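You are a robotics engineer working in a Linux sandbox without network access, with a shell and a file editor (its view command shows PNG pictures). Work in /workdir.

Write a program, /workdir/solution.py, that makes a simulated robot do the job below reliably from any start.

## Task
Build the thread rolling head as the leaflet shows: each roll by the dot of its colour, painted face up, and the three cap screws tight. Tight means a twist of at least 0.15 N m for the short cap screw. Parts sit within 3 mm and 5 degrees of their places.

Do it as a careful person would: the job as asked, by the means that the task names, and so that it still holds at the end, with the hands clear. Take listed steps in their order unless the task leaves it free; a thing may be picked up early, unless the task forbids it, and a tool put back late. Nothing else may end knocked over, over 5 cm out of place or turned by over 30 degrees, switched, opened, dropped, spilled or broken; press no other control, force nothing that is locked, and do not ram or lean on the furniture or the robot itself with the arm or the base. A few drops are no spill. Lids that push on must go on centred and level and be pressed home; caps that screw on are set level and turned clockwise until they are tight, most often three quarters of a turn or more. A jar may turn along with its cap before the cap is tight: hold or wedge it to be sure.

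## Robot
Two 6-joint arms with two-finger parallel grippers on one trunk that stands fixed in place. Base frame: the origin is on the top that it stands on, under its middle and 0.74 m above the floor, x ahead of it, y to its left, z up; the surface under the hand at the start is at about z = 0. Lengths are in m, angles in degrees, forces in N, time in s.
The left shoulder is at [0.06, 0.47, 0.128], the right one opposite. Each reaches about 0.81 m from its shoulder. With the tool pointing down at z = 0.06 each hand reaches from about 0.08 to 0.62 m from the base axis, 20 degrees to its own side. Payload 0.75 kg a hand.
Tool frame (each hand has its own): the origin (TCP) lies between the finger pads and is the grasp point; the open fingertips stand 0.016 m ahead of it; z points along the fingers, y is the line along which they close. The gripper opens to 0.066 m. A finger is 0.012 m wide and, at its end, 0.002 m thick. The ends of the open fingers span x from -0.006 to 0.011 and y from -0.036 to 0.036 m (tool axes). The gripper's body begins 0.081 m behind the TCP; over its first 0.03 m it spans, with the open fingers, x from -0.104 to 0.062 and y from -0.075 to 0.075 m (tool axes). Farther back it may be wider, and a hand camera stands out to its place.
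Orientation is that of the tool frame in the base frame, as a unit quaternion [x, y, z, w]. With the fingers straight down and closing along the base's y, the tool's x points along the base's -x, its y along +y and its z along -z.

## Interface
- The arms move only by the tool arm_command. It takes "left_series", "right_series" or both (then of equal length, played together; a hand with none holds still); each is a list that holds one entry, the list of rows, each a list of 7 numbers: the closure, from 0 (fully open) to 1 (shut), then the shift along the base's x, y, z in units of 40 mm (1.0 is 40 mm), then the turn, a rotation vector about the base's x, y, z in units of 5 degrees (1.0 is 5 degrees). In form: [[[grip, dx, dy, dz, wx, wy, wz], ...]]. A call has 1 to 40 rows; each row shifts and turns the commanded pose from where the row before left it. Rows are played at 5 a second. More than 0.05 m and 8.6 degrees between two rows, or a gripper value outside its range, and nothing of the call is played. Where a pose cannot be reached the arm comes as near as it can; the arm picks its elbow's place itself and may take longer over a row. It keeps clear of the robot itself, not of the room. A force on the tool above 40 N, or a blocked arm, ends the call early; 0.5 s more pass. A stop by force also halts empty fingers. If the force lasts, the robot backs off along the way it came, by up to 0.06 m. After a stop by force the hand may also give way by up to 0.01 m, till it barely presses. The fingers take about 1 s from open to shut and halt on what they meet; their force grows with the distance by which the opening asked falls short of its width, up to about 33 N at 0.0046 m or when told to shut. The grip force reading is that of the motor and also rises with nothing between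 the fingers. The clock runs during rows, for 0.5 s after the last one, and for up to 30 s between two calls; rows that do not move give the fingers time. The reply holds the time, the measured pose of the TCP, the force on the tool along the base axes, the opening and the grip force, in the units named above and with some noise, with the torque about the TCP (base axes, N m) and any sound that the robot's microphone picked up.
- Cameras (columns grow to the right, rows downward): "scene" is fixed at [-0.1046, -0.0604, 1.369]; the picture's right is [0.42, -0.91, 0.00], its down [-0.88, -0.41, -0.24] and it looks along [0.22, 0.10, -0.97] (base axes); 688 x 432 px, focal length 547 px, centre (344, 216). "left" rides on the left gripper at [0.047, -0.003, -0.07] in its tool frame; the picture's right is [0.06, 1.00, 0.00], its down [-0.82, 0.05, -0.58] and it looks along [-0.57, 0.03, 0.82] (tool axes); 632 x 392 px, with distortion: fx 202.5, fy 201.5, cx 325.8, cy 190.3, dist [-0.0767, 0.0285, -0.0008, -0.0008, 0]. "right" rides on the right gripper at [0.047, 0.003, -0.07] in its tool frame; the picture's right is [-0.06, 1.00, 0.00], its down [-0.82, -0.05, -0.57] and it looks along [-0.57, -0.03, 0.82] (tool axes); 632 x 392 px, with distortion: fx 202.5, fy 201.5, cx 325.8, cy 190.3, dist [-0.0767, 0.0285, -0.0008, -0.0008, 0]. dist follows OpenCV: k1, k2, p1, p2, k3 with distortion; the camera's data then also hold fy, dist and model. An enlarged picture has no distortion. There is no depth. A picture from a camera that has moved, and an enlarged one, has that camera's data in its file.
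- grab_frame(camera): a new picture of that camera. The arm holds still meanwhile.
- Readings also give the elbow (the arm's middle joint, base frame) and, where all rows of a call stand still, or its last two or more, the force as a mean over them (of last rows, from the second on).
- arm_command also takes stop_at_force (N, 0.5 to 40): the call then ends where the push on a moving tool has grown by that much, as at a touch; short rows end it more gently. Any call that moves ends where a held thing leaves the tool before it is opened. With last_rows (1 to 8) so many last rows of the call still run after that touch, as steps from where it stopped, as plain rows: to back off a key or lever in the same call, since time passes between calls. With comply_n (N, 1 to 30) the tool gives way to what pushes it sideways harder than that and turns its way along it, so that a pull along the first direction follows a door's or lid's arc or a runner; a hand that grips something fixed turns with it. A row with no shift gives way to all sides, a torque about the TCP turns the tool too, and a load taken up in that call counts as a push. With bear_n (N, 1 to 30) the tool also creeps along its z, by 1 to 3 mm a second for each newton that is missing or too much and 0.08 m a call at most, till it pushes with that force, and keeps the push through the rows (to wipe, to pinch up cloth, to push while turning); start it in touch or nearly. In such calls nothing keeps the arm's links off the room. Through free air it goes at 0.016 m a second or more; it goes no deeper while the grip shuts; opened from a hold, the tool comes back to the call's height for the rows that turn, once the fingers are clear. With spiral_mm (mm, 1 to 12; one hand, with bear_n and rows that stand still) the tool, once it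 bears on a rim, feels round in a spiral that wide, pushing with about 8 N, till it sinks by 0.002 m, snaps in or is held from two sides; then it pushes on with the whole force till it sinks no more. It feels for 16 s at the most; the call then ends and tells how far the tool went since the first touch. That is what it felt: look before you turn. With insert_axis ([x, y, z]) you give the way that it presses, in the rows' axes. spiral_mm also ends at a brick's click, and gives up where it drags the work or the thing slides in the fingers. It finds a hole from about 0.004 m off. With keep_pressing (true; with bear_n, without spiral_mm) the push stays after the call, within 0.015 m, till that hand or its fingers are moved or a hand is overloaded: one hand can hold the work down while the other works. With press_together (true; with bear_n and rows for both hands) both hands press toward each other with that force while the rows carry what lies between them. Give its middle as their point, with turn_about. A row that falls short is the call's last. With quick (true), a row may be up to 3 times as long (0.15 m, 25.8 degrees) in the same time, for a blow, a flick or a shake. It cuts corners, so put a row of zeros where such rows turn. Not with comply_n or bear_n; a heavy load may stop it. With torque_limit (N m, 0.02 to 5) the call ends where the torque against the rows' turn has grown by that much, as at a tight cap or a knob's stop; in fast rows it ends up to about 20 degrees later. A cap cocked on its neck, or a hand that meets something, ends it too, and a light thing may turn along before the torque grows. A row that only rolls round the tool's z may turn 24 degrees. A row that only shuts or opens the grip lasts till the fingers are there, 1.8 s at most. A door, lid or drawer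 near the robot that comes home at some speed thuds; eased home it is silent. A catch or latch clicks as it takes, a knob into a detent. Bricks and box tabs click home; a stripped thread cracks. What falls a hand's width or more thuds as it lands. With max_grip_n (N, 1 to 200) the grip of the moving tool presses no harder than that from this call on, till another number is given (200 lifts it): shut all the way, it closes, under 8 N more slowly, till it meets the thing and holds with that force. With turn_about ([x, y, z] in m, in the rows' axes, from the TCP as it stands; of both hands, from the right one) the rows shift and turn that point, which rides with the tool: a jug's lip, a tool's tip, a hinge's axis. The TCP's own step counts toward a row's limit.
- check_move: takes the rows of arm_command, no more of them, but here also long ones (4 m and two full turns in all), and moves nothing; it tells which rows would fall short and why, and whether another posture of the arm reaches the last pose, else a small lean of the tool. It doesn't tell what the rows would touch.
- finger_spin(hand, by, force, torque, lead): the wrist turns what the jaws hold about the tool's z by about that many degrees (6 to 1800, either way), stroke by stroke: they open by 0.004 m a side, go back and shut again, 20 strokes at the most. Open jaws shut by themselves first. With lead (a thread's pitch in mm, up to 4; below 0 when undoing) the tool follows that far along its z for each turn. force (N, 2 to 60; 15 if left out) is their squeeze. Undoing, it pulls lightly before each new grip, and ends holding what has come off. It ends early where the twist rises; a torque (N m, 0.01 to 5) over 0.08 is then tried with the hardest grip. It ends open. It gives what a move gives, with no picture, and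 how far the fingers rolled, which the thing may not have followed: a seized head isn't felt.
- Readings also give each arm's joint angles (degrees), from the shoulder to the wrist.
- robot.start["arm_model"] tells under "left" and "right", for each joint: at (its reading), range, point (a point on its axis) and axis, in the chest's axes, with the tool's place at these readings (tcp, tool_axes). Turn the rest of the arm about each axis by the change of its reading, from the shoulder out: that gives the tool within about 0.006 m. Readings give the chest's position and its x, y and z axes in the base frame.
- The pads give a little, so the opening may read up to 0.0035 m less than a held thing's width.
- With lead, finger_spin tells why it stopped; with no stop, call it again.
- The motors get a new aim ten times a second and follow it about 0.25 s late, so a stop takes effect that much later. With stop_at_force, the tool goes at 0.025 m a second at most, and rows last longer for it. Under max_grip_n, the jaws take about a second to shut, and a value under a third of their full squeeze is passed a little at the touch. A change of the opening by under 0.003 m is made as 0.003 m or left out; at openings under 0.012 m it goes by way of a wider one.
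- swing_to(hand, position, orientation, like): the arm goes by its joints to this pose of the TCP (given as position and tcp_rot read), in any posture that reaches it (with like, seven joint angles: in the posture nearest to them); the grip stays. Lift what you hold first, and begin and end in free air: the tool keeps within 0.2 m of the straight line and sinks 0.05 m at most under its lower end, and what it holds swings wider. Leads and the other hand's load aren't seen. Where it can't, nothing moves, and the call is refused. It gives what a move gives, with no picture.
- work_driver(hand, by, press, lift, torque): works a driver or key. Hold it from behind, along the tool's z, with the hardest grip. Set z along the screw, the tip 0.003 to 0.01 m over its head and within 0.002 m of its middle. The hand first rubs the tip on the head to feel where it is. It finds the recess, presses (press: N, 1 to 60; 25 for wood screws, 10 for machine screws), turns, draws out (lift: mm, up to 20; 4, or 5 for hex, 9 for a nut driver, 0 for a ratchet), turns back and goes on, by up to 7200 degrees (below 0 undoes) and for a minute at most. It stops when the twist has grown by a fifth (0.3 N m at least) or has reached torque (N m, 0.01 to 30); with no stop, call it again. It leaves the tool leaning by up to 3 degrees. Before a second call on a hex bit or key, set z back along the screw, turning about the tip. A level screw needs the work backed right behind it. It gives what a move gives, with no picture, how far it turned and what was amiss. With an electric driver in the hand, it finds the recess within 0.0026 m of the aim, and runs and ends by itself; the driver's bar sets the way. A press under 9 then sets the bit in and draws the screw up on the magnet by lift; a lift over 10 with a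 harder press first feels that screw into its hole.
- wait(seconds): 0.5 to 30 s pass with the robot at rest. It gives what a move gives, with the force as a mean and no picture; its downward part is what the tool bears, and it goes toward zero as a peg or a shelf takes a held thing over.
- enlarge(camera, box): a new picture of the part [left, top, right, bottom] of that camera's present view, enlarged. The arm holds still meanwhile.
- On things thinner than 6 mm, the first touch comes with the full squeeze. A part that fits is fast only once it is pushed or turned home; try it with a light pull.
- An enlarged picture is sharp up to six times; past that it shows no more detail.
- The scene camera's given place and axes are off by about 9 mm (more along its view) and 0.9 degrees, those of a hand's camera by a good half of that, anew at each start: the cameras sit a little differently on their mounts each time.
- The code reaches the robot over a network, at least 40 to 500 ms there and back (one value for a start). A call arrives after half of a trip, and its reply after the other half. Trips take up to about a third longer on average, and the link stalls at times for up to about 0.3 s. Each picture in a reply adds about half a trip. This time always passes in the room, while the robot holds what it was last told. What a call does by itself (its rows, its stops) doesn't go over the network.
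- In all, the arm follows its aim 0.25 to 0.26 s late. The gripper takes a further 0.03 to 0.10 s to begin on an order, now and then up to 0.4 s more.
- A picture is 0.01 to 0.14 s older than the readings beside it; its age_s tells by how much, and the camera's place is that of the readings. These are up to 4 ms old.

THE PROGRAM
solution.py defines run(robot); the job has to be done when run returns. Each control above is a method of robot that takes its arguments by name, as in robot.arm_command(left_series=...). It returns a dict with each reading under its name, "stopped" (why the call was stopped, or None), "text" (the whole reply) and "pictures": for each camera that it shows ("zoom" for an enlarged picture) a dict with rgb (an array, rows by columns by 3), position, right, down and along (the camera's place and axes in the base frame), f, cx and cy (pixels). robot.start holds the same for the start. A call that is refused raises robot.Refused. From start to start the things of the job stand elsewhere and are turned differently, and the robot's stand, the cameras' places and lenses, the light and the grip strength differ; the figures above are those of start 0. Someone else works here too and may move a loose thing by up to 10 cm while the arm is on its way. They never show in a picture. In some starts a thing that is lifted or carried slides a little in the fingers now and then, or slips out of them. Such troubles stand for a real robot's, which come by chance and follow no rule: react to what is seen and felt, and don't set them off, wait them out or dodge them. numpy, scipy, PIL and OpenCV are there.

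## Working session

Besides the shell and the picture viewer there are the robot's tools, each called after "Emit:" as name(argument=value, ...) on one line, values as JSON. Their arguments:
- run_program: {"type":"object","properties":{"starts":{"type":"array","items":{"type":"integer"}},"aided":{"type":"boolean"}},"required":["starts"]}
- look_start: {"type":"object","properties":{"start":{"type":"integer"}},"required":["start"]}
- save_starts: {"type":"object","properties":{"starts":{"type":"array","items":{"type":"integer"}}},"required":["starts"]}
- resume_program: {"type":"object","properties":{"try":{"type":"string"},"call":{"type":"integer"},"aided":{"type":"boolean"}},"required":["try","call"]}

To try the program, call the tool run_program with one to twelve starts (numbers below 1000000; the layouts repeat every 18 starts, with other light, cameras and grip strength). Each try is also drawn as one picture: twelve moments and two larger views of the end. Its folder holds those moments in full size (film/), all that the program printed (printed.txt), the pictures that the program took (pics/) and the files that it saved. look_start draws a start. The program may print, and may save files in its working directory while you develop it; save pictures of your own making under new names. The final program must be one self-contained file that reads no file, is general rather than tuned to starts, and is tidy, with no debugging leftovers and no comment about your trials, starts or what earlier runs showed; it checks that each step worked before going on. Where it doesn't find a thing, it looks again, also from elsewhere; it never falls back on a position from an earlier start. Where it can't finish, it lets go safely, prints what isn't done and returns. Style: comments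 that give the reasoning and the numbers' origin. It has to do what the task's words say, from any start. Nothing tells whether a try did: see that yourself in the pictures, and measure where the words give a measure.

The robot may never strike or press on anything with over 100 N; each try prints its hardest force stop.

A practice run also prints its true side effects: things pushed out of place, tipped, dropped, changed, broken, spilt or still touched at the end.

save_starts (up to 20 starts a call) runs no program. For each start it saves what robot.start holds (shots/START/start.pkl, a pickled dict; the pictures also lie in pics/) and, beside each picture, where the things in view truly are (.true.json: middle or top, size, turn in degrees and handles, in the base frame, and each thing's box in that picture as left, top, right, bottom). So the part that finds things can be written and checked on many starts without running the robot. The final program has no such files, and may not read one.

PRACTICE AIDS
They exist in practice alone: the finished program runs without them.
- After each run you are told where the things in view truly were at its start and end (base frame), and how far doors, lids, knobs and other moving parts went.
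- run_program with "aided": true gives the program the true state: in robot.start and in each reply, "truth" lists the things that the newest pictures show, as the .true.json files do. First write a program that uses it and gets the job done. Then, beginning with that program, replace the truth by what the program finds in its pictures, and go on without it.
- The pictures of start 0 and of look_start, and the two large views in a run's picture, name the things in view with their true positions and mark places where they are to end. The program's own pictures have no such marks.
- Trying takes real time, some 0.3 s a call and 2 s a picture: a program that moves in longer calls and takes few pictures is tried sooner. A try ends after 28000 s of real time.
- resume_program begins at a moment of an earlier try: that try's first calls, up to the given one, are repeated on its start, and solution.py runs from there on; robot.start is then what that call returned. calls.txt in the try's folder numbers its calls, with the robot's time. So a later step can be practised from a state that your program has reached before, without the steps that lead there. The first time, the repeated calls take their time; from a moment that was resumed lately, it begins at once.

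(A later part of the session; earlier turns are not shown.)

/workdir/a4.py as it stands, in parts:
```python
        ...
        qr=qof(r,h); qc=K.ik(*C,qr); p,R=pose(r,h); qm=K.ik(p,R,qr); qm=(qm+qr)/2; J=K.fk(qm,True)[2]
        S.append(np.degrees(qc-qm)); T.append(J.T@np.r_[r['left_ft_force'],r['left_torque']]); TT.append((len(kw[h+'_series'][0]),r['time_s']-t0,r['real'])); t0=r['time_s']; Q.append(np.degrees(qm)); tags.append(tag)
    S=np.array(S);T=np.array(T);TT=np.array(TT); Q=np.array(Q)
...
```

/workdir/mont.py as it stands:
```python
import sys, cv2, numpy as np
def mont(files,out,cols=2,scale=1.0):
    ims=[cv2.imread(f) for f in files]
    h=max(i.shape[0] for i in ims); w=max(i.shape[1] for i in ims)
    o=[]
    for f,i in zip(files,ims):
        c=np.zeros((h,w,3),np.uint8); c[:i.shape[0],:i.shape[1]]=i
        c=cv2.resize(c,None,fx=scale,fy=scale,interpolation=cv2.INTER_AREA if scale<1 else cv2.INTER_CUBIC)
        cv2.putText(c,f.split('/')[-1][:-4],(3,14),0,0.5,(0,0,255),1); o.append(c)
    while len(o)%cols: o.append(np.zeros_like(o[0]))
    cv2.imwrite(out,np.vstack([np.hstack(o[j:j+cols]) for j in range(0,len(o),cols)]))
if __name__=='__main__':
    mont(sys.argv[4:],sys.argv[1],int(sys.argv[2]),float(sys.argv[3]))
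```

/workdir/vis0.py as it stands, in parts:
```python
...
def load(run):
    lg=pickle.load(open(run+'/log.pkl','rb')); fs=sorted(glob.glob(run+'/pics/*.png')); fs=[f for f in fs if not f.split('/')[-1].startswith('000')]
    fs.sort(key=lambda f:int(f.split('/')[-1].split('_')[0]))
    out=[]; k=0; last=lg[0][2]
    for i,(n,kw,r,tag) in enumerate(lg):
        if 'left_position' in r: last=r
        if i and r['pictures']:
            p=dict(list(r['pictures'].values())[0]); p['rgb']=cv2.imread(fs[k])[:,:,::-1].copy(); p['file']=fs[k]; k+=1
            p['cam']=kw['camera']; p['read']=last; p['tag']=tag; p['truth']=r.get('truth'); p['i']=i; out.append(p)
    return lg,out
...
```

```bash
mkdir -p /workdir/src; cd /workdir; cat > src/p0_head.py <<'EOF'
import cv2
import numpy as np
from scipy.optimize import least_squares
from scipy.spatial.transform import Rotation

# Lengths are in m and angles in rad throughout; MM and DEG only make numbers readable.
MM = 0.001
DEG = np.pi / 180
EX, EY, EZ = np.eye(3)


class Trouble(Exception):
    """A step did not work; the caller may look again and repeat it."""


# ---------------------------------------------------------------- small geometry

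def unit(v):
    v = np.asarray(v, float)
    return v / np.maximum(np.linalg.norm(v, axis=-1, keepdims=True), 1e-12)


def length(v):
    return np.linalg.norm(v, axis=-1)


def wrap(a):
    return (a + np.pi) % (2 * np.pi) - np.pi


def turn(v):
    """Rotation matrix of a rotation vector."""
    return Rotation.from_rotvec(v).as_matrix()


def rotvec(R):
    return Rotation.from_matrix(R).as_rotvec()


def about(axis, angle):
    """Rotation matrices about one axis, for an angle or an array of angles."""
    return turn(np.multiply.outer(np.ravel(angle), axis)).reshape(np.shape(angle) + (3, 3))


def heading(a):
    """Level unit vectors at the given angles from the base's x."""
    return np.stack([np.cos(a), np.sin(a), np.zeros_like(a)], -1)


def angle_between(a, b):
    return np.arccos(np.clip(np.sum(unit(a) * unit(b), -1), -1, 1))


def frame_along(z):
    """Some right-handed frame whose third column is z."""
    z = unit(z)
    x = unit(np.cross(EY if abs(z[1]) < 0.9 else EX, z))
    return np.stack([x, np.cross(z, x), z], -1)


class Pose:
    """A rigid placement: position p and rotation matrix R."""

    def __init__(self, p=(0, 0, 0), R=None):
        self.p = np.array(p, float)
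        self.R = np.eye(3) if R is None else np.array(R, float)

    def __mul__(self, other):
        return Pose(self(other.p), self.R @ other.R)

    def __call__(self, points):
        return np.asarray(points) @ self.R.T + self.p

    def inverse(self):
        return Pose(-self.p @ self.R, self.R.T)

    def shifted(self, d):
        return Pose(self.p + d, self.R)

    def nudged(self, x):
        """Shifted by x[:3] and turned in place by x[3:], both along its own axes."""
        return self * Pose(x[:3], turn(x[3:]))

    def toward(self, other, t):
        return Pose(self.p + t * (other.p - self.p), turn(t * rotvec(other.R @ self.R.T)) @ self.R)

    @property
    def axis(self):
        return self.R[:, 2]

    @property
    def yaw(self):
        return np.arctan2(self.R[1, 0], self.R[0, 0])


def flat(x, y, z=0.0, yaw=0.0):
    """A level pose."""
    return Pose((x, y, z), about(EZ, yaw))


def pointing(yaw, lean=0.0):
    """Tool rotation that points down with its -x side toward yaw, then leans its fingers toward
    that side by lean."""
    return about(EZ, yaw) @ about(EY, np.pi - np.asarray(lean))
EOF
cat > src/p1_arm.py <<'EOF'


# ---------------------------------------------------------------- the arms

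# The upper arm is cranked, 0.06 m aside on 0.30 m, so it leads the shoulder's reading by this.
CRANK = np.arctan2(0.06, 0.30)
# Joint ranges of robot.start["arm_model"] less a reserve. The elbow also stays off the stretched
# arm (11 degrees) and the wrist off its singular straight position.
JOINT_LOW = np.array([-170, -95, 25, -150, 15, -170]) * DEG
JOINT_HIGH = np.array([170, 66, 170, 150, 122, 170]) * DEG
# How far a joint's aim must lead it before friction lets it slide (measured by slow reversals).
SLACK = np.array([0.21, 0.75, 0.36, 0.25, 0.28, 0.27]) * DEG
FULL_OPENING = 66 * MM
TIP = 16 * MM                       # the fingertips stand this far ahead of the TCP


class Arm:
    """One arm: its kinematics, their calibration, and moves that allow for joint friction.

    Poses that go in and out are true poses. The readings are motor angles; `offset` and `sag`
    turn them into true joint angles, and `mount` is the camera's true pose on the tool.
    """

    def __init__(self, robot, name):
        self.robot, self.name = robot, name
        start = robot.start
        model = start["arm_model"][name]
        points = np.array(model["point"])
        self.shoulder = points[1] + start["chest position"]
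        self.links = length(np.diff([points[1], points[3], points[5], model["tcp"]], axis=0))
        # The left arm is the right one mirrored: waist and both rolls count the other way.
        way = np.sign(model["axis"][0][2])
        self.signs = np.array([way, 1, 1, way, 1, way])
        self.offset, self.sag = np.zeros(6), np.zeros(6)
        self.read(start)
        self.read_mount = self.nominal(self.q).inverse() * camera_pose(start["pictures"][name])
        self.mount = self.read_mount
        self.aim = self.q.copy()
        self.slack = SLACK.copy()
        self.closure = 0.0
        self.held = None

    # ---- kinematics

    def chain(self, q):
        """Elbow, wrist, TCP, tool rotation and joint axes for joint angles q (..., 6)."""
        q = np.asarray(q)
        waist = about(EZ, q[..., 0])
        fore = waist @ about(EY, q[..., 1] + q[..., 2])
        rolled = fore @ about(EZ, q[..., 3])
        R = rolled @ about(EY, q[..., 4]) @ about(EZ, q[..., 5])
        elbow = self.shoulder + self.links[0] * (waist @ about(EY, q[..., 1] + CRANK))[..., 2]
        wrist = elbow + self.links[1] * fore[..., 2]
        axes = np.stack([waist[..., 2], waist[..., 1], waist[..., 1], fore[..., 2],
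                         rolled[..., 1], R[..., 2]], -2)
        return elbow, wrist, wrist + self.links[2] * R[..., 2], R, axes

    def nominal(self, q):
        return Pose(*self.chain(q)[2:4])

    def inverse(self, p, R):
        """Joint angles for TCP poses (..., 3) and (..., 3, 3), elbow up; NaN beyond the reach."""
        upper, fore, tool = self.links
        w = p - tool * R[..., 2] - self.shoulder
        span = length(w)
        waist = np.arctan2(w[..., 1], w[..., 0])
        slope = np.arctan2(length(w[..., :2]), w[..., 2])
        far = span >= upper + fore
        span = np.clip(span, 0.02, upper + fore - 1e-9)
        shoulder = slope - np.arccos((upper**2 + span**2 - fore**2) / (2 * upper * span)) - CRANK
        forearm = slope + np.arccos((fore**2 + span**2 - upper**2) / (2 * fore * span))
        M = np.swapaxes(about(EZ, waist) @ about(EY, forearm), -1, -2) @ R
        q = np.stack([waist, shoulder, forearm - shoulder, np.arctan2(M[..., 1, 2], M[..., 0, 2]),
                      np.arccos(np.clip(M[..., 2, 2], -1, 1)),
                      np.arctan2(M[..., 2, 1], -M[..., 2, 0])], -1)
        return np.where(far[..., None], np.nan, q)

    def weight_moments(self, q):
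        """Moment of the arm's own weight about each joint, in rough kg m; the joints sag by it."""
        elbow, wrist, tcp, R, axes = self.chain(q)
        hand = tcp - 0.115 * R[..., 2] - 0.015 * R[..., 0]
        masses = ((0.8, (self.shoulder + elbow) / 2, 1), (0.8, (elbow + wrist) / 2, 2), (0.9, hand, 5))
        pivots = (self.shoulder, self.shoulder, elbow, wrist, wrist, wrist)
        arms = np.stack([sum(m * (c - pivot) for m, c, last in masses if j <= last)
                         for j, pivot in enumerate(pivots)], -2)
        return np.sum(np.cross(arms, -EZ) * axes, -1)

    def true_angles(self, q):
        return q + self.offset + self.sag * self.weight_moments(q)

    def true(self, q):
        return self.nominal(self.true_angles(q))

    def solve(self, p, R):
        """The readings at which the tool truly has these poses; NaN where it cannot."""
        q = self.inverse(p, R)
        q = 2 * q - self.true_angles(np.nan_to_num(q) - self.offset) - self.offset
        fine = np.all((q > JOINT_LOW) & (q < JOINT_HIGH), -1)
        return np.where(fine[..., None], q, np.nan)

    def reaches(self, pose):
        return not np.isnan(self.solve(pose.p, pose.R)[0])

    @property
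    def pose(self):
        return self.true(self.q)

    # ---- readings

    def read(self, reply):
        """Take joint angles from a reply. Their own reading is rounded to 0.1 degree (0.9 mm at
        the tool), so they are refined with the TCP and the elbow, which read to 0.1 mm."""
        get = lambda key: np.array(reply[f"{self.name}_{key}"], float)
        q = get("joint angles")[[0, 1, 3, 4, 5, 6]] * DEG * self.signs
        elbow, wrist, tcp, R, axes = self.chain(q)
        pivots = np.array([self.shoulder, self.shoulder, elbow, wrist, wrist, wrist])
        at_elbow = np.cross(axes, elbow - pivots) * (np.arange(6) < 2)[:, None]
        A = np.vstack([np.cross(axes, tcp - pivots).T / (0.08 * MM), at_elbow.T / (0.15 * MM),
                       axes.T / (0.06 * DEG), np.eye(6) / (0.04 * DEG)])
        b = np.r_[(get("position") - tcp) / (0.08 * MM), (get("elbow") - elbow) / (0.15 * MM),
                  rotvec(Rotation.from_quat(get("tcp_rot")).as_matrix() @ R.T) / (0.06 * DEG),
                  np.zeros(6)]
        self.q = q + np.linalg.lstsq(A, b, rcond=None)[0]
        self.opening = float(get("gripper_width"))
        self.force = get("ft_force")
        self.reply = reply

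    def angles_of(self, picture):
        """The readings at the moment of a picture; the arm creeps a little after a move."""
        tool = camera_pose(picture) * self.read_mount.inverse()
        q = self.inverse(tool.p, tool.R)
        q = self.q + wrap(q - self.q)
        return q if np.all(np.abs(q - self.q) < 3 * DEG) else self.q

    # ---- moves

    def play(self, path, touching=False, pause=0, **options):
        """Lead the joints through the readings in path, one row each.

        A joint sticks until its aim leads it by its slack, so each aim is put that far ahead in
        the joint's direction of travel. In free air, what a joint then ends up off is taken for
        a shift of its aim; in touch it is the work that holds the joint back.
        """
        rows, at, aim = [], self.q.copy(), self.aim.copy()
        for q in list(path) + [None] * pause:
            new = aim
            if q is not None:
                moving = np.abs(q - at) > 0.03 * DEG
                new = np.where(moving, q + np.sign(q - at) * self.slack, aim)
                at = np.where(moving, q, at)
            a, b = self.nominal(aim), self.nominal(new)
            shift, spin = (b.p - a.p) / 0.04, rotvec(b.R @ a.R.T) / (5 * DEG)
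            rolls_only = length(shift) < 1e-3 and length(np.cross(spin, a.axis)) < 1e-3
            parts = int(max(length(shift) / 1.24, length(spin) / (4.7 if rolls_only else 1.7))) + 1
            rows += [[float(self.closure), *(shift / parts).tolist(), *(spin / parts).tolist()]] * parts
            aim = new
        moved = np.abs(at - self.q) > 0
        upset = None
        for i in range(0, len(rows), 40):
            reply = self.robot.arm_command(**{self.name + "_series": [rows[i:i + 40]]}, **options)
            upset = reply["stopped"] or ("out of reach" if "out of reach" in reply["text"] else None)
            if upset:
                break
        self.read(reply)
        self.robot.note('play', self.name, at=at, aim=aim, q=self.q, moved=moved, touching=touching, upset=upset)  #DBG
        if upset:                   # the robot has put its aim back to where the arm is
            self.aim = self.q.copy()
        else:
            self.aim = aim if touching else aim + np.where(moved, 0.8 * (self.q - at), 0)
        return upset

    def between(self, a, b, step=35 * MM):
        """Rows from readings a to b along a straight line in joint space, easing in and out."""
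        ts = np.linspace(0, 1, 9)[:, None]
        _, _, p, R, _ = self.chain(a + ts * (b - a))
        far = length(np.diff(p, axis=0)).max() * 8
        spin = length(rotvec(R[1:] @ np.swapaxes(R[:-1], 1, 2))).max() * 8
        count = int(max(far / step, spin / (7.6 * DEG))) + 1
        pace = np.ones(count) if count < 3 else np.r_[0.5, np.ones(count - 1), 0.5]
        return list(a + (np.cumsum(pace) / pace.sum())[:, None] * (b - a))

    def line(self, goal, step=25 * MM, start=None):
        """Rows along a straight line of the tool to the pose goal."""
        start = start or self.pose
        count = int(max(length(goal.p - start.p) / step, length(rotvec(goal.R @ start.R.T)) / (7 * DEG))) + 1
        poses = [start.toward(goal, (k + 1) / count) for k in range(count)]
        path = self.solve(np.array([x.p for x in poses]), np.array([x.R for x in poses]))
        if np.isnan(path).any():
            raise Trouble("a pose is out of reach")
        return list(path)


def camera_pose(picture):
    """A picture's given camera pose, with x right, y down and z along the view."""
    U, _, V = np.linalg.svd(np.array([picture["right"], picture["down"], picture["along"]]).T)
    return Pose(picture["position"], U @ V)
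EOF
cat > dev.py <<'EOF'
"""development helpers: logging wrapper and loaders"""
import numpy as np, pickle, time, glob, cv2
class Log:
    def __init__(s,robot):
        s.r=robot; s.start=robot.start; s.Refused=robot.Refused; s.log=[('start',{},s.strip(robot.start),None)]; s.tag=None; s.notes=[]; s.now=0; s.truth=robot.start.get('truth')
    def strip(s,r):
        o={k:v for k,v in r.items() if k!='pictures'}
        o['pictures']={c:{k:v for k,v in p.items() if k!='rgb'} for c,p in r.get('pictures',{}).items()}
        return o
    def note(s,*a,**k): s.notes.append((len(s.log)-1,a,pickle.loads(pickle.dumps(plain(k)))))
    def say(s,*a):
        with np.printoptions(precision=1,suppress=True,linewidth=200): print(f'[{len(s.log)-1} {s.now:.0f}s]',*[(round(float(x),2) if isinstance(x,(float,np.floating)) else x) for x in a],flush=True)
    def __getattr__(s,n):
        f=getattr(s.r,n)
        def g(**kw):
            t=time.time(); r=f(**kw); o=s.strip(r); o['real']=time.time()-t; s.now=r.get('time_s',s.now); s.truth=r.get('truth',s.truth)
            s.log.append((n,kw,o,s.tag))
            if len(s.log)%50==0: s.save()
            return r
        return g
    def save(s): pickle.dump((s.log,s.notes),open('log.pkl','wb'))
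def plain(x):
    if isinstance(x,dict): return {k:plain(v) for k,v in x.items()}
    if isinstance(x,(list,tuple)): return [plain(v) for v in x]
    if type(x).__name__=='Pose': return ('Pose',x.p,x.R)
    return x
def load(run,rgb=True):
    lg,notes=pickle.load(open(run+'/log.pkl','rb')); fs=[f for f in glob.glob(run+'/pics/*.png') if not f.split('/')[-1].startswith('000')]
    fs.sort(key=lambda f:int(f.split('/')[-1].split('_')[0]))
    out=[]; k=0; last=lg[0][2]
    for i,(n,kw,r,tag) in enumerate(lg):
        if 'left_position' in r: last=r
        if i and r['pictures']:
            p=dict(list(r['pictures'].values())[0]); p['file']=fs[k]; k+=1
            if rgb: p['rgb']=cv2.imread(p['file'])[:,:,::-1].copy()
            p['cam']=kw['camera']; p['read']=last; p['tag']=tag; p['truth']=r.get('truth'); p['i']=i; out.append(p)
    return lg,notes,out
class Fake:
    def __init__(s,lg): s.start=lg[0][2]
    def note(s,*a,**k): pass
    def say(s,*a):
        with np.printoptions(precision=1,suppress=True,linewidth=200): print(*a)
EOF
cat > build.sh <<'EOF'
#!/bin/bash
# build.sh MAIN  -> dev solution.py ; lib.py always holds the parts without main
cat src/p*.py > lib.py
{ cat lib.py; cat $1; cat <<'E'


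_run = run
def run(robot):
    import sys; sys.path.insert(0, '/workdir')
    from dev import Log
    robot = Log(robot)
    try: _run(robot)
    finally: robot.save()
E
} > solution.py; python3 -c "import solution"
EOF
chmod +x build.sh; cat > m_cal.py <<'EOF'
def zoom(A, P, half, aspect=1.61):
    v=(A.pose*A.mount).inverse()(P); x,y=v[:2]/v[2]; r2=x*x+y*y; k=1-.0767*r2+.0285*r2*r2
    u,w=325.8+202.5*x*k,190.3+201.5*y*k; hh=max(202.5*half/v[2],33)
    return A.robot.enlarge(camera=A.name,box=[int(x) for x in np.clip([u-hh*aspect,w-hh,u+hh*aspect,w+hh],0,[632,392,632,392])])
def go(A,pose):
    q=A.solve(pose.p,pose.R); assert not np.isnan(q[0]),pose.p
    u=A.play(A.between(A.q,q))
    if u: print('upset',u,A.reply['text'][-300:])
def run(robot):
    B=np.array([t['centre'] for t in robot.start['truth'] if 'body' in t['name']][0])
    L,Rr=Arm(robot,'left'),Arm(robot,'right'); rng=np.random.default_rng(int(B[0]*1e3))
    robot.tag='survey'
    go(Rr,Pose([.25,-.33,.25],pointing(0)))
    for A,ys in ((L,.25),(Rr,-.17)):
        for x in (.40,.26,.13):
            go(A,Pose([x,ys,.26],pointing(0,-8*DEG)))
            for b in ([0,0,316,196],[316,0,632,196]): robot.enlarge(camera=A.name,box=b)
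        go(A,Pose([.25,np.sign(ys)*.33,.25],pointing(0)))
    for A,sg in ((L,1),(Rr,-1)):
        robot.tag='cal'; n=0
        while n<(22 if A is L else 14):
            R=pointing(rng.uniform(-2,2)-sg*.8)@turn(rng.normal(0,.45,3)*[1,1,0])
            d=rng.uniform(.17,.35); look=R@unit([-.14,rng.normal(0,.2),1]); pose=Pose(B-d*look-R@A.mount.p,R)
            q=A.solve(pose.p,R)
            if np.isnan(q[0]) or pose.p[0]>.38 or pose.p[0]<.15 or abs(q[3])>1.2 or q[4]<.5: continue
            _,w,p,Rs,_=A.chain(A.q+np.linspace(0,1,12)[:,None]*(q-A.q))
            pts=p[:,None]+np.array([[0,0,.016],[-.104,0,-.08],[.06,.075,-.08],[.06,-.075,-.08],[0,0,-.2]])@np.swapaxes(Rs,1,2)
            if pts[...,2].min()<.135 or pts[...,0].max()>.5 or pts[...,0].min()<.07: continue
            go(A,pose); n+=1
            if n%3==0:
                for k in range(3): A.play(A.line(pose)) 
                for k in range(2): A.play(A.line(pose.shifted([0,0,-.005*(k+1)])))
                A.play(A.line(pose.shifted(rng.normal(0,.003,3))))
            zoom(A,B,.08)
        go(A,Pose([.25,sg*.33,.25],pointing(0)))
        robot.tag='fingers'; robot.enlarge(camera=A.name,box=[200,80,450,235]); robot.enlarge(camera=A.name,box=[0,0,632,392])
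    robot.tag='hand'
    go(L,Pose([.28,.14,.2],pointing(-1.0)))
    go(Rr,Pose([.25,-.12,.25],pointing(80*DEG,62*DEG)))
    for a in (0,-90,-135):
        go(L,Pose([.28,.14,.2],pointing(a*DEG))); zoom(Rr,L.pose([0,0,-.08]),.13)
    L.closure=.8; L.play([],pause=3); zoom(Rr,L.pose([0,0,-.04]),.07)
EOF
./build.sh m_cal.py
```

```text
(no output)
```

Emit:
run_program(starts=[0,4,6,7], aided=true)

```text
start 0: the program ran to its end; ended at 251 s after 175 calls; force stops 0; side effects: none; picture: runs/006_start0/film.png
truly, at the start (base frame, m): rolling head body middle [0.316, 0.064, 0.035], turned -87.0 degrees; roll spindle middle [0.425, 0.147, 0.036], turned -51.0 degrees; bronze thrust ring middle [0.194, 0.411, 0.004], turned -166.0 degrees; red thread roll middle [0.209, -0.097, 0.013], turned 80.0 degrees; roll spindle middle [0.452, 0.113, 0.036], turned -51.0 degrees; bronze thrust ring middle [0.491, 0.362, 0.004], turned -26.0 degrees; yellow thread roll middle [0.102, -0.143, 0.013], turned 123.0 degrees; roll spindle middle [0.48, 0.078, 0.036], turned -51.0 degrees; bronze thrust ring middle [0.33, 0.168, 0.004], turned 162.0 degrees; blue thread roll middle [0.329, -0.054, 0.013], turned 168.0 degrees; front plate middle [0.348, 0.453, 0.011], turned -18.0 degrees; short cap screw middle [0.412, -0.061, 0.019], turned -71.0 degrees; short cap screw middle [0.426, -0.103, 0.019], turned -71.0 degrees; short cap screw middle [0.333, -0.179, 0.005], turned -47.0 degrees; yellow hex key middle [0.454, -0.186, 0.065], turned 19.0 degrees; spindle block middle [0.452, 0.113, 0.011], turned -51.0 degrees
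truly, at the end (base frame, m): rolling head body middle [0.316, 0.064, 0.035], turned -87.0 degrees; roll spindle middle [0.425, 0.147, 0.036], turned -51.0 degrees; bronze thrust ring middle [0.194, 0.411, 0.004], turned -166.0 degrees; red thread roll middle [0.209, -0.097, 0.013], turned 80.0 degrees; roll spindle middle [0.452, 0.113, 0.036], turned -51.0 degrees; bronze thrust ring middle [0.491, 0.362, 0.004], turned -26.0 degrees; yellow thread roll middle [0.102, -0.143, 0.013], turned 123.0 degrees; roll spindle middle [0.48, 0.078, 0.036], turned -51.0 degrees; bronze thrust ring middle [0.33, 0.168, 0.004], turned 162.0 degrees; blue thread roll middle [0.329, -0.054, 0.013], turned 168.0 degrees; front plate middle [0.348, 0.453, 0.011], turned -18.0 degrees; short cap screw middle [0.412, -0.061, 0.019], turned -71.0 degrees; short cap screw middle [0.426, -0.103, 0.019], turned -71.0 degrees; short cap screw middle [0.333, -0.179, 0.005], turned -47.0 degrees; yellow hex key middle [0.454, -0.186, 0.065], turned 19.0 degrees; spindle block middle [0.452, 0.113, 0.011], turned -51.0 degrees
upset out of reach : 0.0661
right_finger_force: 0.2
right_joint angles: [35.8, -23.7, 0.0, 109.1, 0.3, 94.0, 35.5]
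right_elbow: [0.006, -0.5089, 0.4272]
left joints allow a turn about the tool's z of: [250.0, -90.0]
chest position: [-0.0, -0.0001, 0.1281]
chest axes: [[1.0, 0.0, 0.0], [0.0, 1.0, 0.0], [0.0, 0.0, 1.0]]
upset out of reach : 0.0661
right_finger_force: 0.1
right_joint angles: [35.8, -23.8, 0.0, 109.1, 0.2, 94.0, 35.5]
right_elbow: [0.006, -0.5089, 0.4272]
left joints allow a turn about the tool's z of: [280.0, -60.0]
chest position: [-0.0, -0.0001, 0.1281]
chest axes: [[1.0, 0.0, 0.0], [0.0, 1.0, 0.0], [0.0, 0.0, 1.0]]
upset out of reach 0.0661
right_finger_force: 0.0
right_joint angles: [35.7, -23.9, 0.0, 109.1, 0.2, 94.0, 35.5]
right_elbow: [0.0061, -0.5088, 0.4261]
left joints allow a turn about the tool's z of: [120.0, -220.0]
chest position: [-0.0, -0.0001, 0.1281]
chest axes: [[1.0, 0.0, 0.0], [0.0, 1.0, 0.0], [0.0, 0.0, 1.0]]
upset out of reach  0.0661
right_finger_force: 0.0
right_joint angles: [35.7, -23.9, 0.0, 109.1, 0.2, 94.0, 35.4]
right_elbow: [0.005, -0.5091, 0.4258]
left joints allow a turn about the tool's z of: [100.0, -240.0]
chest position: [-0.0, -0.0001, 0.1281]
chest axes: [[1.0, 0.0, 0.0], [0.0, 1.0, 0.0], [0.0, 0.0, 1.0]]
upset out of reach t of reach, approached as far as the arm can: row 12 (row 12: the arm would meet the robot's body; short by 0.014 m and 7.0 degrees)
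right joints allow a turn about the tool's z of: [80.0, -260.0]
chest position: [-0.0, -0.0001, 0.1281]
chest axes: [[1.0, 0.0, 0.0], [0.0, 1.0, 0.0], [0.0, 0.0, 1.0]]
upset out of reach ut of reach, approached as far as the arm can: row 3 (row 3: the arm would meet the robot's body; short by 0.029 m and 6.0 degrees)
right joints allow a turn about the tool's z of: [220.0, -120.0]
chest position: [-0.0, -0.0001, 0.1281]
chest axes: [[1.0, 0.0, 0.0], [0.0, 1.0, 0.0], [0.0, 0.0, 1.0]]
upset out of reach ut of reach, approached as far as the arm can: row 6 (row 6: the arm would meet the robot's body; short by 0.004 m and 1.0 degrees)
right joints allow a turn about the tool's z of: [150.0, -190.0]
chest position: [-0.0, -0.0001, 0.1281]
chest axes: [[1.0, 0.0, 0.0], [0.0, 1.0, 0.0], [0.0, 0.0, 1.0]]

start 4: the program ran to its end; ended at 256 s after 175 calls; force stops 0; side effects: none; picture: runs/006_start4/film.png
truly, at the start (base frame, m): rolling head body middle [0.22, 0.111, 0.035], turned 35.0 degrees; roll spindle middle [0.476, 0.175, 0.036], turned -102.0 degrees; bronze thrust ring middle [0.31, 0.226, 0.004], turned 118.0 degrees; red thread roll middle [0.25, -0.118, 0.013], turned -105.0 degrees; roll spindle middle [0.466, 0.132, 0.036], turned -102.0 degrees; bronze thrust ring middle [0.1, 0.145, 0.004], turned -99.0 degrees; yellow thread roll middle [0.191, -0.268, 0.013], turned -162.0 degrees; roll spindle middle [0.457, 0.089, 0.036], turned -102.0 degrees; bronze thrust ring middle [0.23, 0.233, 0.004], turned -97.0 degrees; blue thread roll middle [0.173, -0.046, 0.013], turned 168.0 degrees; front plate middle [0.389, 0.364, 0.011], turned -159.0 degrees; short cap screw middle [0.227, -0.017, 0.005], turned 122.0 degrees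; short cap screw middle [0.467, -0.073, 0.005], turned 46.0 degrees; short cap screw middle [0.479, -0.135, 0.005], turned -14.0 degrees; yellow hex key middle [0.365, -0.212, 0.065], turned -3.0 degrees; spindle block middle [0.466, 0.132, 0.011], turned -102.0 degrees
truly, at the end (base frame, m): rolling head body middle [0.22, 0.111, 0.035], turned 35.0 degrees; roll spindle middle [0.476, 0.175, 0.036], turned -102.0 degrees; bronze thrust ring middle [0.31, 0.226, 0.004], turned 118.0 degrees; red thread roll middle [0.25, -0.118, 0.013], turned -105.0 degrees; roll spindle middle [0.466, 0.132, 0.036], turned -102.0 degrees; bronze thrust ring middle [0.1, 0.145, 0.004], turned -99.0 degrees; yellow thread roll middle [0.191, -0.268, 0.013], turned -162.0 degrees; roll spindle middle [0.457, 0.089, 0.036], turned -102.0 degrees; bronze thrust ring middle [0.23, 0.233, 0.004], turned -97.0 degrees; blue thread roll middle [0.173, -0.046, 0.013], turned 168.0 degrees; front plate middle [0.389, 0.364, 0.011], turned -159.0 degrees; short cap screw middle [0.227, -0.017, 0.005], turned 122.0 degrees; short cap screw middle [0.479, -0.135, 0.005], turned -14.0 degrees; yellow hex key middle [0.365, -0.212, 0.065], turned -3.0 degrees; screw block middle [0.368, -0.146, 0.028], turned -93.0 degrees; spindle block middle [0.466, 0.132, 0.011], turned -102.0 degrees
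upset out of reach : 0.0661
right_finger_force: 0.1
right_joint angles: [35.9, -24.1, 0.0, 109.3, -0.1, 94.1, 35.6]
right_elbow: [0.0048, -0.5099, 0.4259]
left joints allow a turn about the tool's z of: [250.0, -90.0]
chest position: [0.0001, 0.0, 0.1281]
chest axes: [[1.0, 0.0, 0.0], [0.0, 1.0, 0.0], [0.0, 0.0, 1.0]]
upset out of reach and out of reach, approached as far as the arm can: row 1 (row 1: the arm would meet the robot's body; short by 0.011 m and 3.0 degrees)
right joints allow a turn about the tool's z of: [120.0, 0.0]
chest position: [0.0001, 0.0, 0.1281]
chest axes: [[1.0, 0.0, 0.0], [0.0, 1.0, 0.0], [0.0, 0.0, 1.0]]
upset out of reach  out of reach, approached as far as the arm can: row 9 (row 9: the arm would meet the robot's body; short by 0.003 m and 5.0 degrees)
right joints allow a turn about the tool's z of: [160.0, -180.0]
chest position: [0.0001, 0.0, 0.1281]
chest axes: [[1.0, 0.0, 0.0], [0.0, 1.0, 0.0], [0.0, 0.0, 1.0]]
upset out of reach out of reach, approached as far as the arm can: row 10 (row 10: the arm would meet the robot's body; short by 0.006 m and 2.0 degrees)
right joints allow a turn about the tool's z of: [250.0, -90.0]
chest position: [0.0001, 0.0, 0.1281]
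chest axes: [[1.0, 0.0, 0.0], [0.0, 1.0, 0.0], [0.0, 0.0, 1.0]]

start 6: the program ran to its end; ended at 258 s after 175 calls; force stops 0; side effects: none; picture: runs/006_start6/film.png
truly, at the start (base frame, m): rolling head body middle [0.292, 0.064, 0.035], turned -99.0 degrees; roll spindle middle [0.313, 0.288, 0.036], turned -73.0 degrees; bronze thrust ring middle [0.458, 0.205, 0.004], turned 76.0 degrees; red thread roll middle [0.177, 0.017, 0.013], turned -100.0 degrees; roll spindle middle [0.326, 0.246, 0.036], turned -73.0 degrees; bronze thrust ring middle [0.155, 0.181, 0.004], turned -17.0 degrees; yellow thread roll middle [0.286, -0.134, 0.013], turned 1.0 degrees; roll spindle middle [0.338, 0.204, 0.036], turned -73.0 degrees; bronze thrust ring middle [0.215, 0.334, 0.004], turned -51.0 degrees; blue thread roll middle [0.264, -0.061, 0.013], turned -19.0 degrees; front plate middle [0.467, 0.382, 0.011], turned -70.0 degrees; short cap screw middle [0.427, -0.014, 0.005], turned -1.0 degrees; short cap screw middle [0.37, -0.108, 0.019], turned -90.0 degrees; short cap screw middle [0.535, -0.08, 0.005], turned -107.0 degrees; yellow hex key middle [0.37, -0.196, 0.065], turned 0.0 degrees; screw block middle [0.37, -0.13, 0.028], turned -90.0 degrees
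truly, at the end (base frame, m): rolling head body middle [0.292, 0.064, 0.035], turned -99.0 degrees; roll spindle middle [0.313, 0.288, 0.036], turned -73.0 degrees; bronze thrust ring middle [0.458, 0.205, 0.004], turned 76.0 degrees; red thread roll middle [0.177, 0.017, 0.013], turned -100.0 degrees; roll spindle middle [0.326, 0.246, 0.036], turned -73.0 degrees; bronze thrust ring middle [0.155, 0.181, 0.004], turned -17.0 degrees; yellow thread roll middle [0.286, -0.134, 0.013], turned 1.0 degrees; roll spindle middle [0.338, 0.204, 0.036], turned -73.0 degrees; bronze thrust ring middle [0.215, 0.334, 0.004], turned -51.0 degrees; blue thread roll middle [0.264, -0.061, 0.013], turned -19.0 degrees; front plate middle [0.467, 0.382, 0.011], turned -70.0 degrees; short cap screw middle [0.427, -0.014, 0.005], turned -1.0 degrees; short cap screw middle [0.37, -0.108, 0.019], turned -90.0 degrees; short cap screw middle [0.535, -0.08, 0.005], turned -107.0 degrees; yellow hex key middle [0.37, -0.196, 0.065], turned 0.0 degrees; spindle block middle [0.326, 0.246, 0.011], turned -73.0 degrees
upset out of reach r_width: 0.066
right_finger_force: 0.1
right_joint angles: [34.9, -24.0, 0.0, 108.9, 0.3, 94.4, 35.3]
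right_elbow: [0.005, -0.509, 0.426]
left joints allow a turn about the tool's z of: [160.0, -180.0]
chest position: [0.0, 0.0, 0.1281]
chest axes: [[1.0, 0.0, 0.0], [0.0, 1.0, 0.0], [0.0, 0.0, 1.0]]
upset out of reach r_width: 0.066
right_finger_force: 0.1
right_joint angles: [34.9, -24.0, 0.0, 108.9, 0.3, 94.4, 35.3]
right_elbow: [0.005, -0.509, 0.426]
left joints allow a turn about the tool's z of: [140.0, -200.0]
chest position: [0.0, 0.0, 0.1281]
chest axes: [[1.0, 0.0, 0.0], [0.0, 1.0, 0.0], [0.0, 0.0, 1.0]]
upset out of reach and out of reach, approached as far as the arm can: row 7 (row 7: the arm would meet the robot's body; short by 0.015 m and 5.0 degrees)
right joints allow a turn about the tool's z of: [160.0, -190.0]
chest position: [0.0, 0.0, 0.1281]
chest axes: [[1.0, 0.0, 0.0], [0.0, 1.0, 0.0], [0.0, 0.0, 1.0]]
upset out of reach and out of reach, approached as far as the arm can: row 5 (row 5: the arm would meet the robot's body; short by 0.004 m and 1.0 degrees)
right joints allow a turn about the tool's z of: [170.0, -170.0]
chest position: [0.0, 0.0, 0.1281]
chest axes: [[1.0, 0.0, 0.0], [0.0, 1.0, 0.0], [0.0, 0.0, 1.0]]
upset out of reach nd out of reach, approached as far as the arm can: row 12 (row 12: the arm would meet the robot's body; short by 0.003 m and 3.0 degrees)
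right joints allow a turn about the tool's z of: [130.0, -20.0]
chest position: [0.0, 0.0, 0.1281]
chest axes: [[1.0, 0.0, 0.0], [0.0, 1.0, 0.0], [0.0, 0.0, 1.0]]

start 7: the program ran to its end; ended at 233 s after 175 calls; force stops 0; side effects: none; picture: runs/006_start7/film.png
truly, at the start (base frame, m): rolling head body middle [0.139, 0.272, 0.035], turned 140.0 degrees; roll spindle middle [0.384, 0.113, 0.036], turned -83.0 degrees; bronze thrust ring middle [0.201, 0.134, 0.004], turned 175.0 degrees; red thread roll middle [0.115, -0.202, 0.013], turned -95.0 degrees; roll spindle middle [0.389, 0.07, 0.036], turned -83.0 degrees; bronze thrust ring middle [0.244, 0.064, 0.004], turned -152.0 degrees; yellow thread roll middle [0.144, -0.262, 0.013], turned 93.0 degrees; roll spindle middle [0.395, 0.026, 0.036], turned -83.0 degrees; bronze thrust ring middle [0.243, -0.012, 0.004], turned -11.0 degrees; blue thread roll middle [0.247, -0.127, 0.013], turned -80.0 degrees; front plate middle [0.333, 0.275, 0.011], turned -44.0 degrees; short cap screw middle [0.197, -0.121, 0.005], turned -39.0 degrees; short cap screw middle [0.383, -0.189, 0.005], turned 0.0 degrees; short cap screw middle [0.247, -0.248, 0.005], turned 29.0 degrees; yellow hex key middle [0.32, -0.246, 0.065], turned 0.0 degrees; spindle block middle [0.389, 0.07, 0.011], turned -83.0 degrees
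truly, at the end (base frame, m): rolling head body middle [0.139, 0.272, 0.035], turned 140.0 degrees; roll spindle middle [0.384, 0.113, 0.036], turned -83.0 degrees; bronze thrust ring middle [0.201, 0.134, 0.004], turned 175.0 degrees; red thread roll middle [0.115, -0.202, 0.013], turned -95.0 degrees; roll spindle middle [0.389, 0.07, 0.036], turned -83.0 degrees; bronze thrust ring middle [0.244, 0.064, 0.004], turned -152.0 degrees; yellow thread roll middle [0.144, -0.262, 0.013], turned 93.0 degrees; roll spindle middle [0.395, 0.026, 0.036], turned -83.0 degrees; bronze thrust ring middle [0.243, -0.012, 0.004], turned -11.0 degrees; blue thread roll middle [0.247, -0.127, 0.013], turned -80.0 degrees; front plate middle [0.333, 0.275, 0.011], turned -44.0 degrees; short cap screw middle [0.197, -0.121, 0.005], turned -39.0 degrees; short cap screw middle [0.383, -0.189, 0.005], turned 0.0 degrees; short cap screw middle [0.247, -0.248, 0.005], turned 29.0 degrees; yellow hex key middle [0.32, -0.246, 0.065], turned 0.0 degrees; spindle block middle [0.389, 0.07, 0.011], turned -83.0 degrees
upset out of reach d out of reach, approached as far as the arm can: row 6 (row 6: the arm would meet the robot's body; short by 0.011 m and 5.0 degrees)
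right joints allow a turn about the tool's z of: [80.0, -270.0]
chest position: [-0.0001, 0.0, 0.128]
chest axes: [[1.0, 0.0, 0.0], [0.0, 1.0, 0.0], [0.0, 0.0, 1.0]]
```

```bash
cd /workdir; ls -l --time-style=full-iso runs/006*/{log.pkl,solution.py}
```

```text
-rw-r--r-- 1 agent agent 787963 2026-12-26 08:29:04.122365649 +0000 runs/006_start0/log.pkl
-rw-r--r-- 1 agent agent  15302 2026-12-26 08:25:06.039073908 +0000 runs/006_start0/solution.py
-rw-r--r-- 1 agent agent 789913 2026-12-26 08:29:15.706366137 +0000 runs/006_start4/log.pkl
-rw-r--r-- 1 agent agent  15302 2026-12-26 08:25:05.820485602 +0000 runs/006_start4/solution.py
-rw-r--r-- 1 agent agent 782857 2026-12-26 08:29:02.559480061 +0000 runs/006_start6/log.pkl
-rw-r--r-- 1 agent agent  15302 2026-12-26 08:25:05.923720136 +0000 runs/006_start6/solution.py
-rw-r--r-- 1 agent agent 771618 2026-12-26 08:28:47.650364954 +0000 runs/006_start7/log.pkl
-rw-r--r-- 1 agent agent  15302 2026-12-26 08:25:03.830284268 +0000 runs/006_start7/solution.py
```

```bash
cd /workdir; cat > a5.py <<'EOF'
from lib import *; from dev import *
import re
np.set_printoptions(precision=0,suppress=True,linewidth=200)
for s in (0,4,6,7):
    lg,notes,ps=load(f'runs/006_start{s}',False); A={h:Arm(Fake(lg),h) for h in ('left','right')}
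    for i,a,k in notes:
        if k['upset']:
            t=lg[i][2]['text']; print(s,i,a[1],lg[i][3],'want',k['at']/DEG,'got',k['q']/DEG,A[a[1]].nominal(k['q']).p*1e3,re.findall(r'row (\d+): ([^;]*); short by (\S+)',t)[:2],len(lg[i][1][a[1]+'_series'][0]))
EOF
python3 a5.py; python3 mont.py v/a.png 2 1 $(ls runs/006_start7/pics/*zoom.png | tail -4); python3 -c "
import cv2; im=cv2.imread('/workdir/v/a.png'); cv2.imwrite('/workdir/v/a.png',(255*(im/255)**.6).astype('u1'))"; python3 mont.py v/b.png 4 0.55 $(ls runs/006_start4/pics/*zoom.png | head -12)
```

```text
0 38 left cal want [-79.   3.  93.  27.  73. -96.] got [-77.   5.  89.  24.  77. -82.] [233.  82. 218.] [('21', "the arm would meet the robot's body", '0.006')] 22
0 39 left cal want [-79.   3.  93.  27.  73. -96.] got [-77.   5.  89.  24.  77. -82.] [234.  82. 219.] [('1', "the arm would meet the robot's body", '0.007')] 2
0 40 left cal want [-79.   3.  93.  27.  73. -96.] got [-77.   5.  89.  24.  77. -83.] [233.  82. 219.] [('1', "the arm would meet the robot's body", '0.006')] 2
0 41 left cal want [-79.   3.  93.  27.  73. -96.] got [-77.   5.  89.  24.  77. -83.] [233.  82. 219.] [('1', "the arm would meet the robot's body", '0.006')] 2
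0 42 left cal want [-79.   3.  94.  27.  72. -96.] got [-77.   5.  89.  24.  77. -83.] [233.  82. 219.] [('1', "the arm would meet the robot's body", '0.004')] 2
0 43 left cal want [-79.   3.  94.  27.  71. -97.] got [-77.   5.  89.  24.  77. -83.] [233.  82. 220.] [('1', "the arm would meet the robot's body", '0.004')] 2
0 44 left cal want [-78.   2.  93.  27.  73. -95.] got [-77.   5.  89.  24.  77. -83.] [233.  82. 220.] [('1', "the arm would meet the robot's body", '0.006')] 2
0 48 left cal want [ -81.   40.   31.   31.  117. -137.] got [ -77.   44.   25.   26.  121. -108.] [246.   9. 225.] [('28', "the arm would meet the robot's body", '0.007')] 31
0 58 left cal want [-81.  31.  43.  32.  98.  66.] got [-77.  34.  39.  26. 103.  53.] [260. -12. 250.] [('21', "the arm would meet the robot's body", '0.011')] 23
0 98 left cal want [-78.  29.  65.  16. 113.  66.] got [-77.  28.  65.  15. 111.  66.] [202.  81. 173.] [('9', "the arm would meet the robot's body", '0.007')] 9
0 99 left cal want [-78.  29.  65.  16. 113.  66.] got [-77.  28.  65.  15. 111.  66.] [202.  81. 173.] [('1', "the arm would meet the robot's body", '0.007')] 1
0 100 left cal want [-78.  29.  65.  16. 113.  66.] got [-77.  28.  65.  15. 111.  66.] [202.  81. 173.] [('1', "the arm would meet the robot's body", '0.007')] 1
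0 101 left cal want [-78.  29.  65.  16. 113.  66.] got [-77.  28.  65.  15. 111.  66.] [202.  81. 173.] [('1', "the arm would meet the robot's body", '0.008')] 1
0 102 left cal want [-78.  29.  66.  16. 112.  66.] got [-77.  28.  65.  15. 111.  66.] [202.  81. 173.] [('1', "the arm would meet the robot's body", '0.013')] 1
0 103 left cal want [-78.  29.  66.  16. 111.  66.] got [-77.  28.  65.  15. 111.  66.] [202.  81. 173.] [('1', "the arm would meet the robot's body", '0.016')] 1
0 104 left cal want [-77.  29.  65.  17. 113.  67.] got [-77.  28.  65.  15. 111.  66.] [202.  81. 174.] [('1', "the arm would meet the robot's body", '0.005')] 1
0 113 right cal want [ 82.  14.  85. -32.  63.  89.] got [ 77.  12.  87. -22.  62.  89.] [236. -14. 185.] [('12', "the arm would meet the robot's body", '0.014')] 13
0 139 right cal want [ 82.  33.  39. -24.  97. -45.] got [ 77.  25.  60. -17.  77. -48.] [239.  42. 225.] [('3', "the arm would meet the robot's body", '0.029')] 4
0 140 right cal want [ 82.  33.  39. -24.  97. -45.] got [ 77.  25.  60. -17.  78. -48.] [240.  42. 225.] [('1', "the arm would meet the robot's body", '0.019')] 2
0 141 right cal want [ 82.  33.  39. -24.  97. -45.] got [ 77.  25.  60. -17.  78. -48.] [240.  42. 225.] [('1', "the arm would meet the robot's body", '0.019')] 2
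0 142 right cal want [ 82.  33.  39. -24.  97. -45.] got [ 77.  25.  60. -17.  78. -48.] [240.  42. 225.] [('1', "the arm would meet the robot's body", '0.018')] 2
0 143 right cal want [ 82.  32.  41. -24.  96. -45.] got [ 77.  25.  60. -17.  78. -48.] [240.  42. 225.] [('1', "the arm would meet the robot's body", '0.017')] 2
0 144 right cal want [ 82.  32.  43. -24.  94. -44.] got [ 77.  25.  60. -17.  78. -48.] [240.  42. 225.] [('1', "the arm would meet the robot's body", '0.016')] 2
0 145 right cal want [ 82.  33.  39. -24.  97. -46.] got [ 77.  25.  59. -17.  78. -48.] [240.  42. 225.] [('1', "the arm would meet the robot's body", '0.019')] 2
0 157 right cal want [ 77.   7.  87. -31.  55. -24.] got [ 77.   7.  88. -31.  54. -24.] [256.  -3. 245.] [('1', "the arm would meet the robot's body", '0.005')] 1
0 161 right cal want [ 78.  12.  96. -16.  36.  24.] got [ 77.  14.  91. -15.  41.  22.] [215.  43. 164.] [('6', "the arm would meet the robot's body", '0.004')] 7
4 74 left cal want [ -83.   -2.  103.   29.   65. -121.] got [-77.  22.  59.  11.  99. -82.] [205.  27. 235.] [('3', "the arm would meet the robot's body", '0.009')] 8
4 75 left cal want [ -83.   -2.  103.   29.   65. -121.] got [-77.  22.  59.  11.  99. -82.] [205.  28. 235.] [('1', "the arm would meet the robot's body", '0.014')] 5
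4 76 left cal want [ -83.   -2.  103.   29.   65. -121.] got [-77.  22.  59.  11.  99. -82.] [205.  28. 235.] [('1', "the arm would meet the robot's body", '0.014')] 5
4 77 left cal want [ -83.   -2.  103.   29.   65. -121.] got [-77.  22.  59.  12.  99. -82.] [205.  28. 235.] [('1', "the arm would meet the robot's body", '0.014')] 5
4 78 left cal want [ -83.   -2.  104.   29.   64. -121.] got [-77.  22.  59.  12.  99. -82.] [205.  28. 236.] [('1', "the arm would meet the robot's body", '0.014')] 5
4 79 left cal want [ -83.   -2.  105.   29.   63. -122.] got [-77.  22.  59.  12.  99. -82.] [205.  28. 236.] [('1', "the arm would meet the robot's body", '0.014')] 5
4 80 left cal want [ -82.   -3.  103.   28.   64. -120.] got [-77.  22.  59.  12.  99. -82.] [205.  28. 236.] [('1', "the arm would meet the robot's body", '0.014')] 5
4 127 right cal want [ 82.   9.  88. -18.  64.  80.] got [77. 24. 60. -0. 72. 50.] [189.  71. 226.] [('1', "the arm would meet the robot's body", '0.011')] 5
4 128 right cal want [ 82.   9.  88. -18.  64.  80.] got [77. 24. 60. -0. 72. 50.] [189.  71. 226.] [('1', "the arm would meet the robot's body", '0.022')] 4
4 129 right cal want [ 82.   9.  88. -18.  64.  80.] got [77. 24. 60. -0. 72. 50.] [189.  71. 226.] [('1', "the arm would meet the robot's body", '0.022')] 4
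4 130 right cal want [ 82.   9.  88. -18.  64.  80.] got [77. 24. 60. -0. 72. 50.] [189.  71. 226.] [('1', "the arm would meet the robot's body", '0.022')] 4
4 131 right cal want [ 82.  10.  89. -18.  63.  80.] got [77. 24. 60. -0. 72. 50.] [189.  71. 226.] [('1', "the arm would meet the robot's body", '0.022')] 4
4 132 right cal want [ 82.  10.  90. -18.  62.  81.] got [77. 24. 60. -0. 72. 50.] [189.  71. 226.] [('1', "the arm would meet the robot's body", '0.022')] 4
4 133 right cal want [ 82.   9.  88. -18.  64.  80.] got [77. 24. 60. -0. 72. 50.] [189.  71. 226.] [('1', "the arm would meet the robot's body", '0.023')] 4
4 147 right cal want [ 83.  39.  42. -13.  86. -44.] got [77. 36. 47. -4. 84.  9.] [204.  78. 178.] [('9', "the arm would meet the robot's body", '0.003')] 17
4 151 right cal want [ 79.  42.  36.  -5.  90. -77.] got [ 77.  39.  42.  -0.  88. -79.] [190.  83. 174.] [('10', "the arm would meet the robot's body", '0.006')] 11
4 152 right cal want [ 79.  42.  36.  -5.  90. -77.] got [ 77.  39.  42.  -0.  88. -79.] [191.  83. 174.] [('1', "the arm would meet the robot's body", '0.013')] 1
4 153 right cal want [ 79.  42.  36.  -5.  90. -77.] got [ 77.  39.  42.  -0.  88. -79.] [191.  84. 174.] [('1', "the arm would meet the robot's body", '0.012')] 1
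4 154 right cal want [ 79.  42.  36.  -5.  90. -77.] got [ 77.  39.  42.  -0.  88. -79.] [191.  84. 174.] [('1', "the arm would meet the robot's body", '0.013')] 1
4 155 right cal want [ 79.  41.  38.  -5.  89. -77.] got [ 77.  39.  42.  -0.  88. -79.] [191.  84. 174.] [('1', "the arm would meet the robot's body", '0.013')] 1
4 156 right cal want [ 79.  41.  40.  -5.  88. -77.] got [ 77.  39.  42.  -0.  88. -79.] [191.  84. 174.] [('1', "the arm would meet the robot's body", '0.017')] 1
4 157 right cal want [ 79.  44.  32.  -5.  93. -78.] got [ 77.  39.  42.  -0.  88. -79.] [191.  84. 174.] [('1', "the arm would meet the robot's body", '0.015')] 1
6 70 left cal want [-81.  24.  63.  31.  92.  37.] got [-77.  18.  69.  24.  89.   8.] [245.  39. 225.] [('18', "the arm would meet the robot's body", '0.003')] 23
6 96 left cal want [-84.  19.  57.  21. 106.  26.] got [-77.  22.  56.  13. 105.  32.] [206.  42. 248.] [('5', "the arm would meet the robot's body", '0.029')] 6
6 123 right cal want [ 82.  31.  45. -21.  93.   8.] got [ 77.  35.  43. -15.  94.  16.] [232.  45. 210.] [('7', "the arm would meet the robot's body", '0.015')] 9
6 151 right cal want [ 79.   5. 101. -15.  42.   5.] got [ 77.   6.  97. -12.  47.  -1.] [200.  -8. 183.] [('5', "the arm would meet the robot's body", '0.004')] 6
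6 152 right cal want [ 79.   5. 101. -15.  42.   5.] got [ 77.   6.  98. -12.  47.  -1.] [200.  -8. 183.] [('1', "the arm would meet the robot's body", '0.018')] 1
6 153 right cal want [ 79.   5. 101. -15.  42.   5.] got [ 77.   6.  98. -12.  47.  -1.] [200.  -8. 183.] [('1', "the arm would meet the robot's body", '0.017')] 1
6 154 right cal want [ 79.   5. 101. -15.  42.   5.] got [ 77.   6.  98. -12.  47.  -1.] [200.  -8. 183.] [('1', "the arm would meet the robot's body", '0.019')] 1
6 155 right cal want [ 79.   5. 102. -15.  41.   6.] got [ 77.   6.  98. -12.  47.  -1.] [200.  -8. 183.] [('1', "the arm would meet the robot's body", '0.02')] 1
6 156 right cal want [ 79.   5. 102. -16.  40.   6.] got [ 77.   5.  98. -12.  47.  -1.] [200.  -8. 183.] [('1', "the arm would meet the robot's body", '0.022')] 1
6 157 right cal want [ 80.   5. 102. -16.  41.   6.] got [ 77.   5.  98. -12.  47.  -1.] [200.  -9. 183.] [('1', "the arm would meet the robot's body", '0.022')] 1
6 161 right cal want [ 79.  23.  69. -23.  77.  81.] got [ 77.  17.  72. -19.  76.  42.] [237.   1. 218.] [('12', "the arm would meet the robot's body", '0.003')] 17
7 137 right cal want [79. 31. 60.  9. 47. 94.] got [77. 34. 52. 13. 56. 95.] [170. 163. 209.] [('6', "the arm would meet the robot's body", '0.011')] 7
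```

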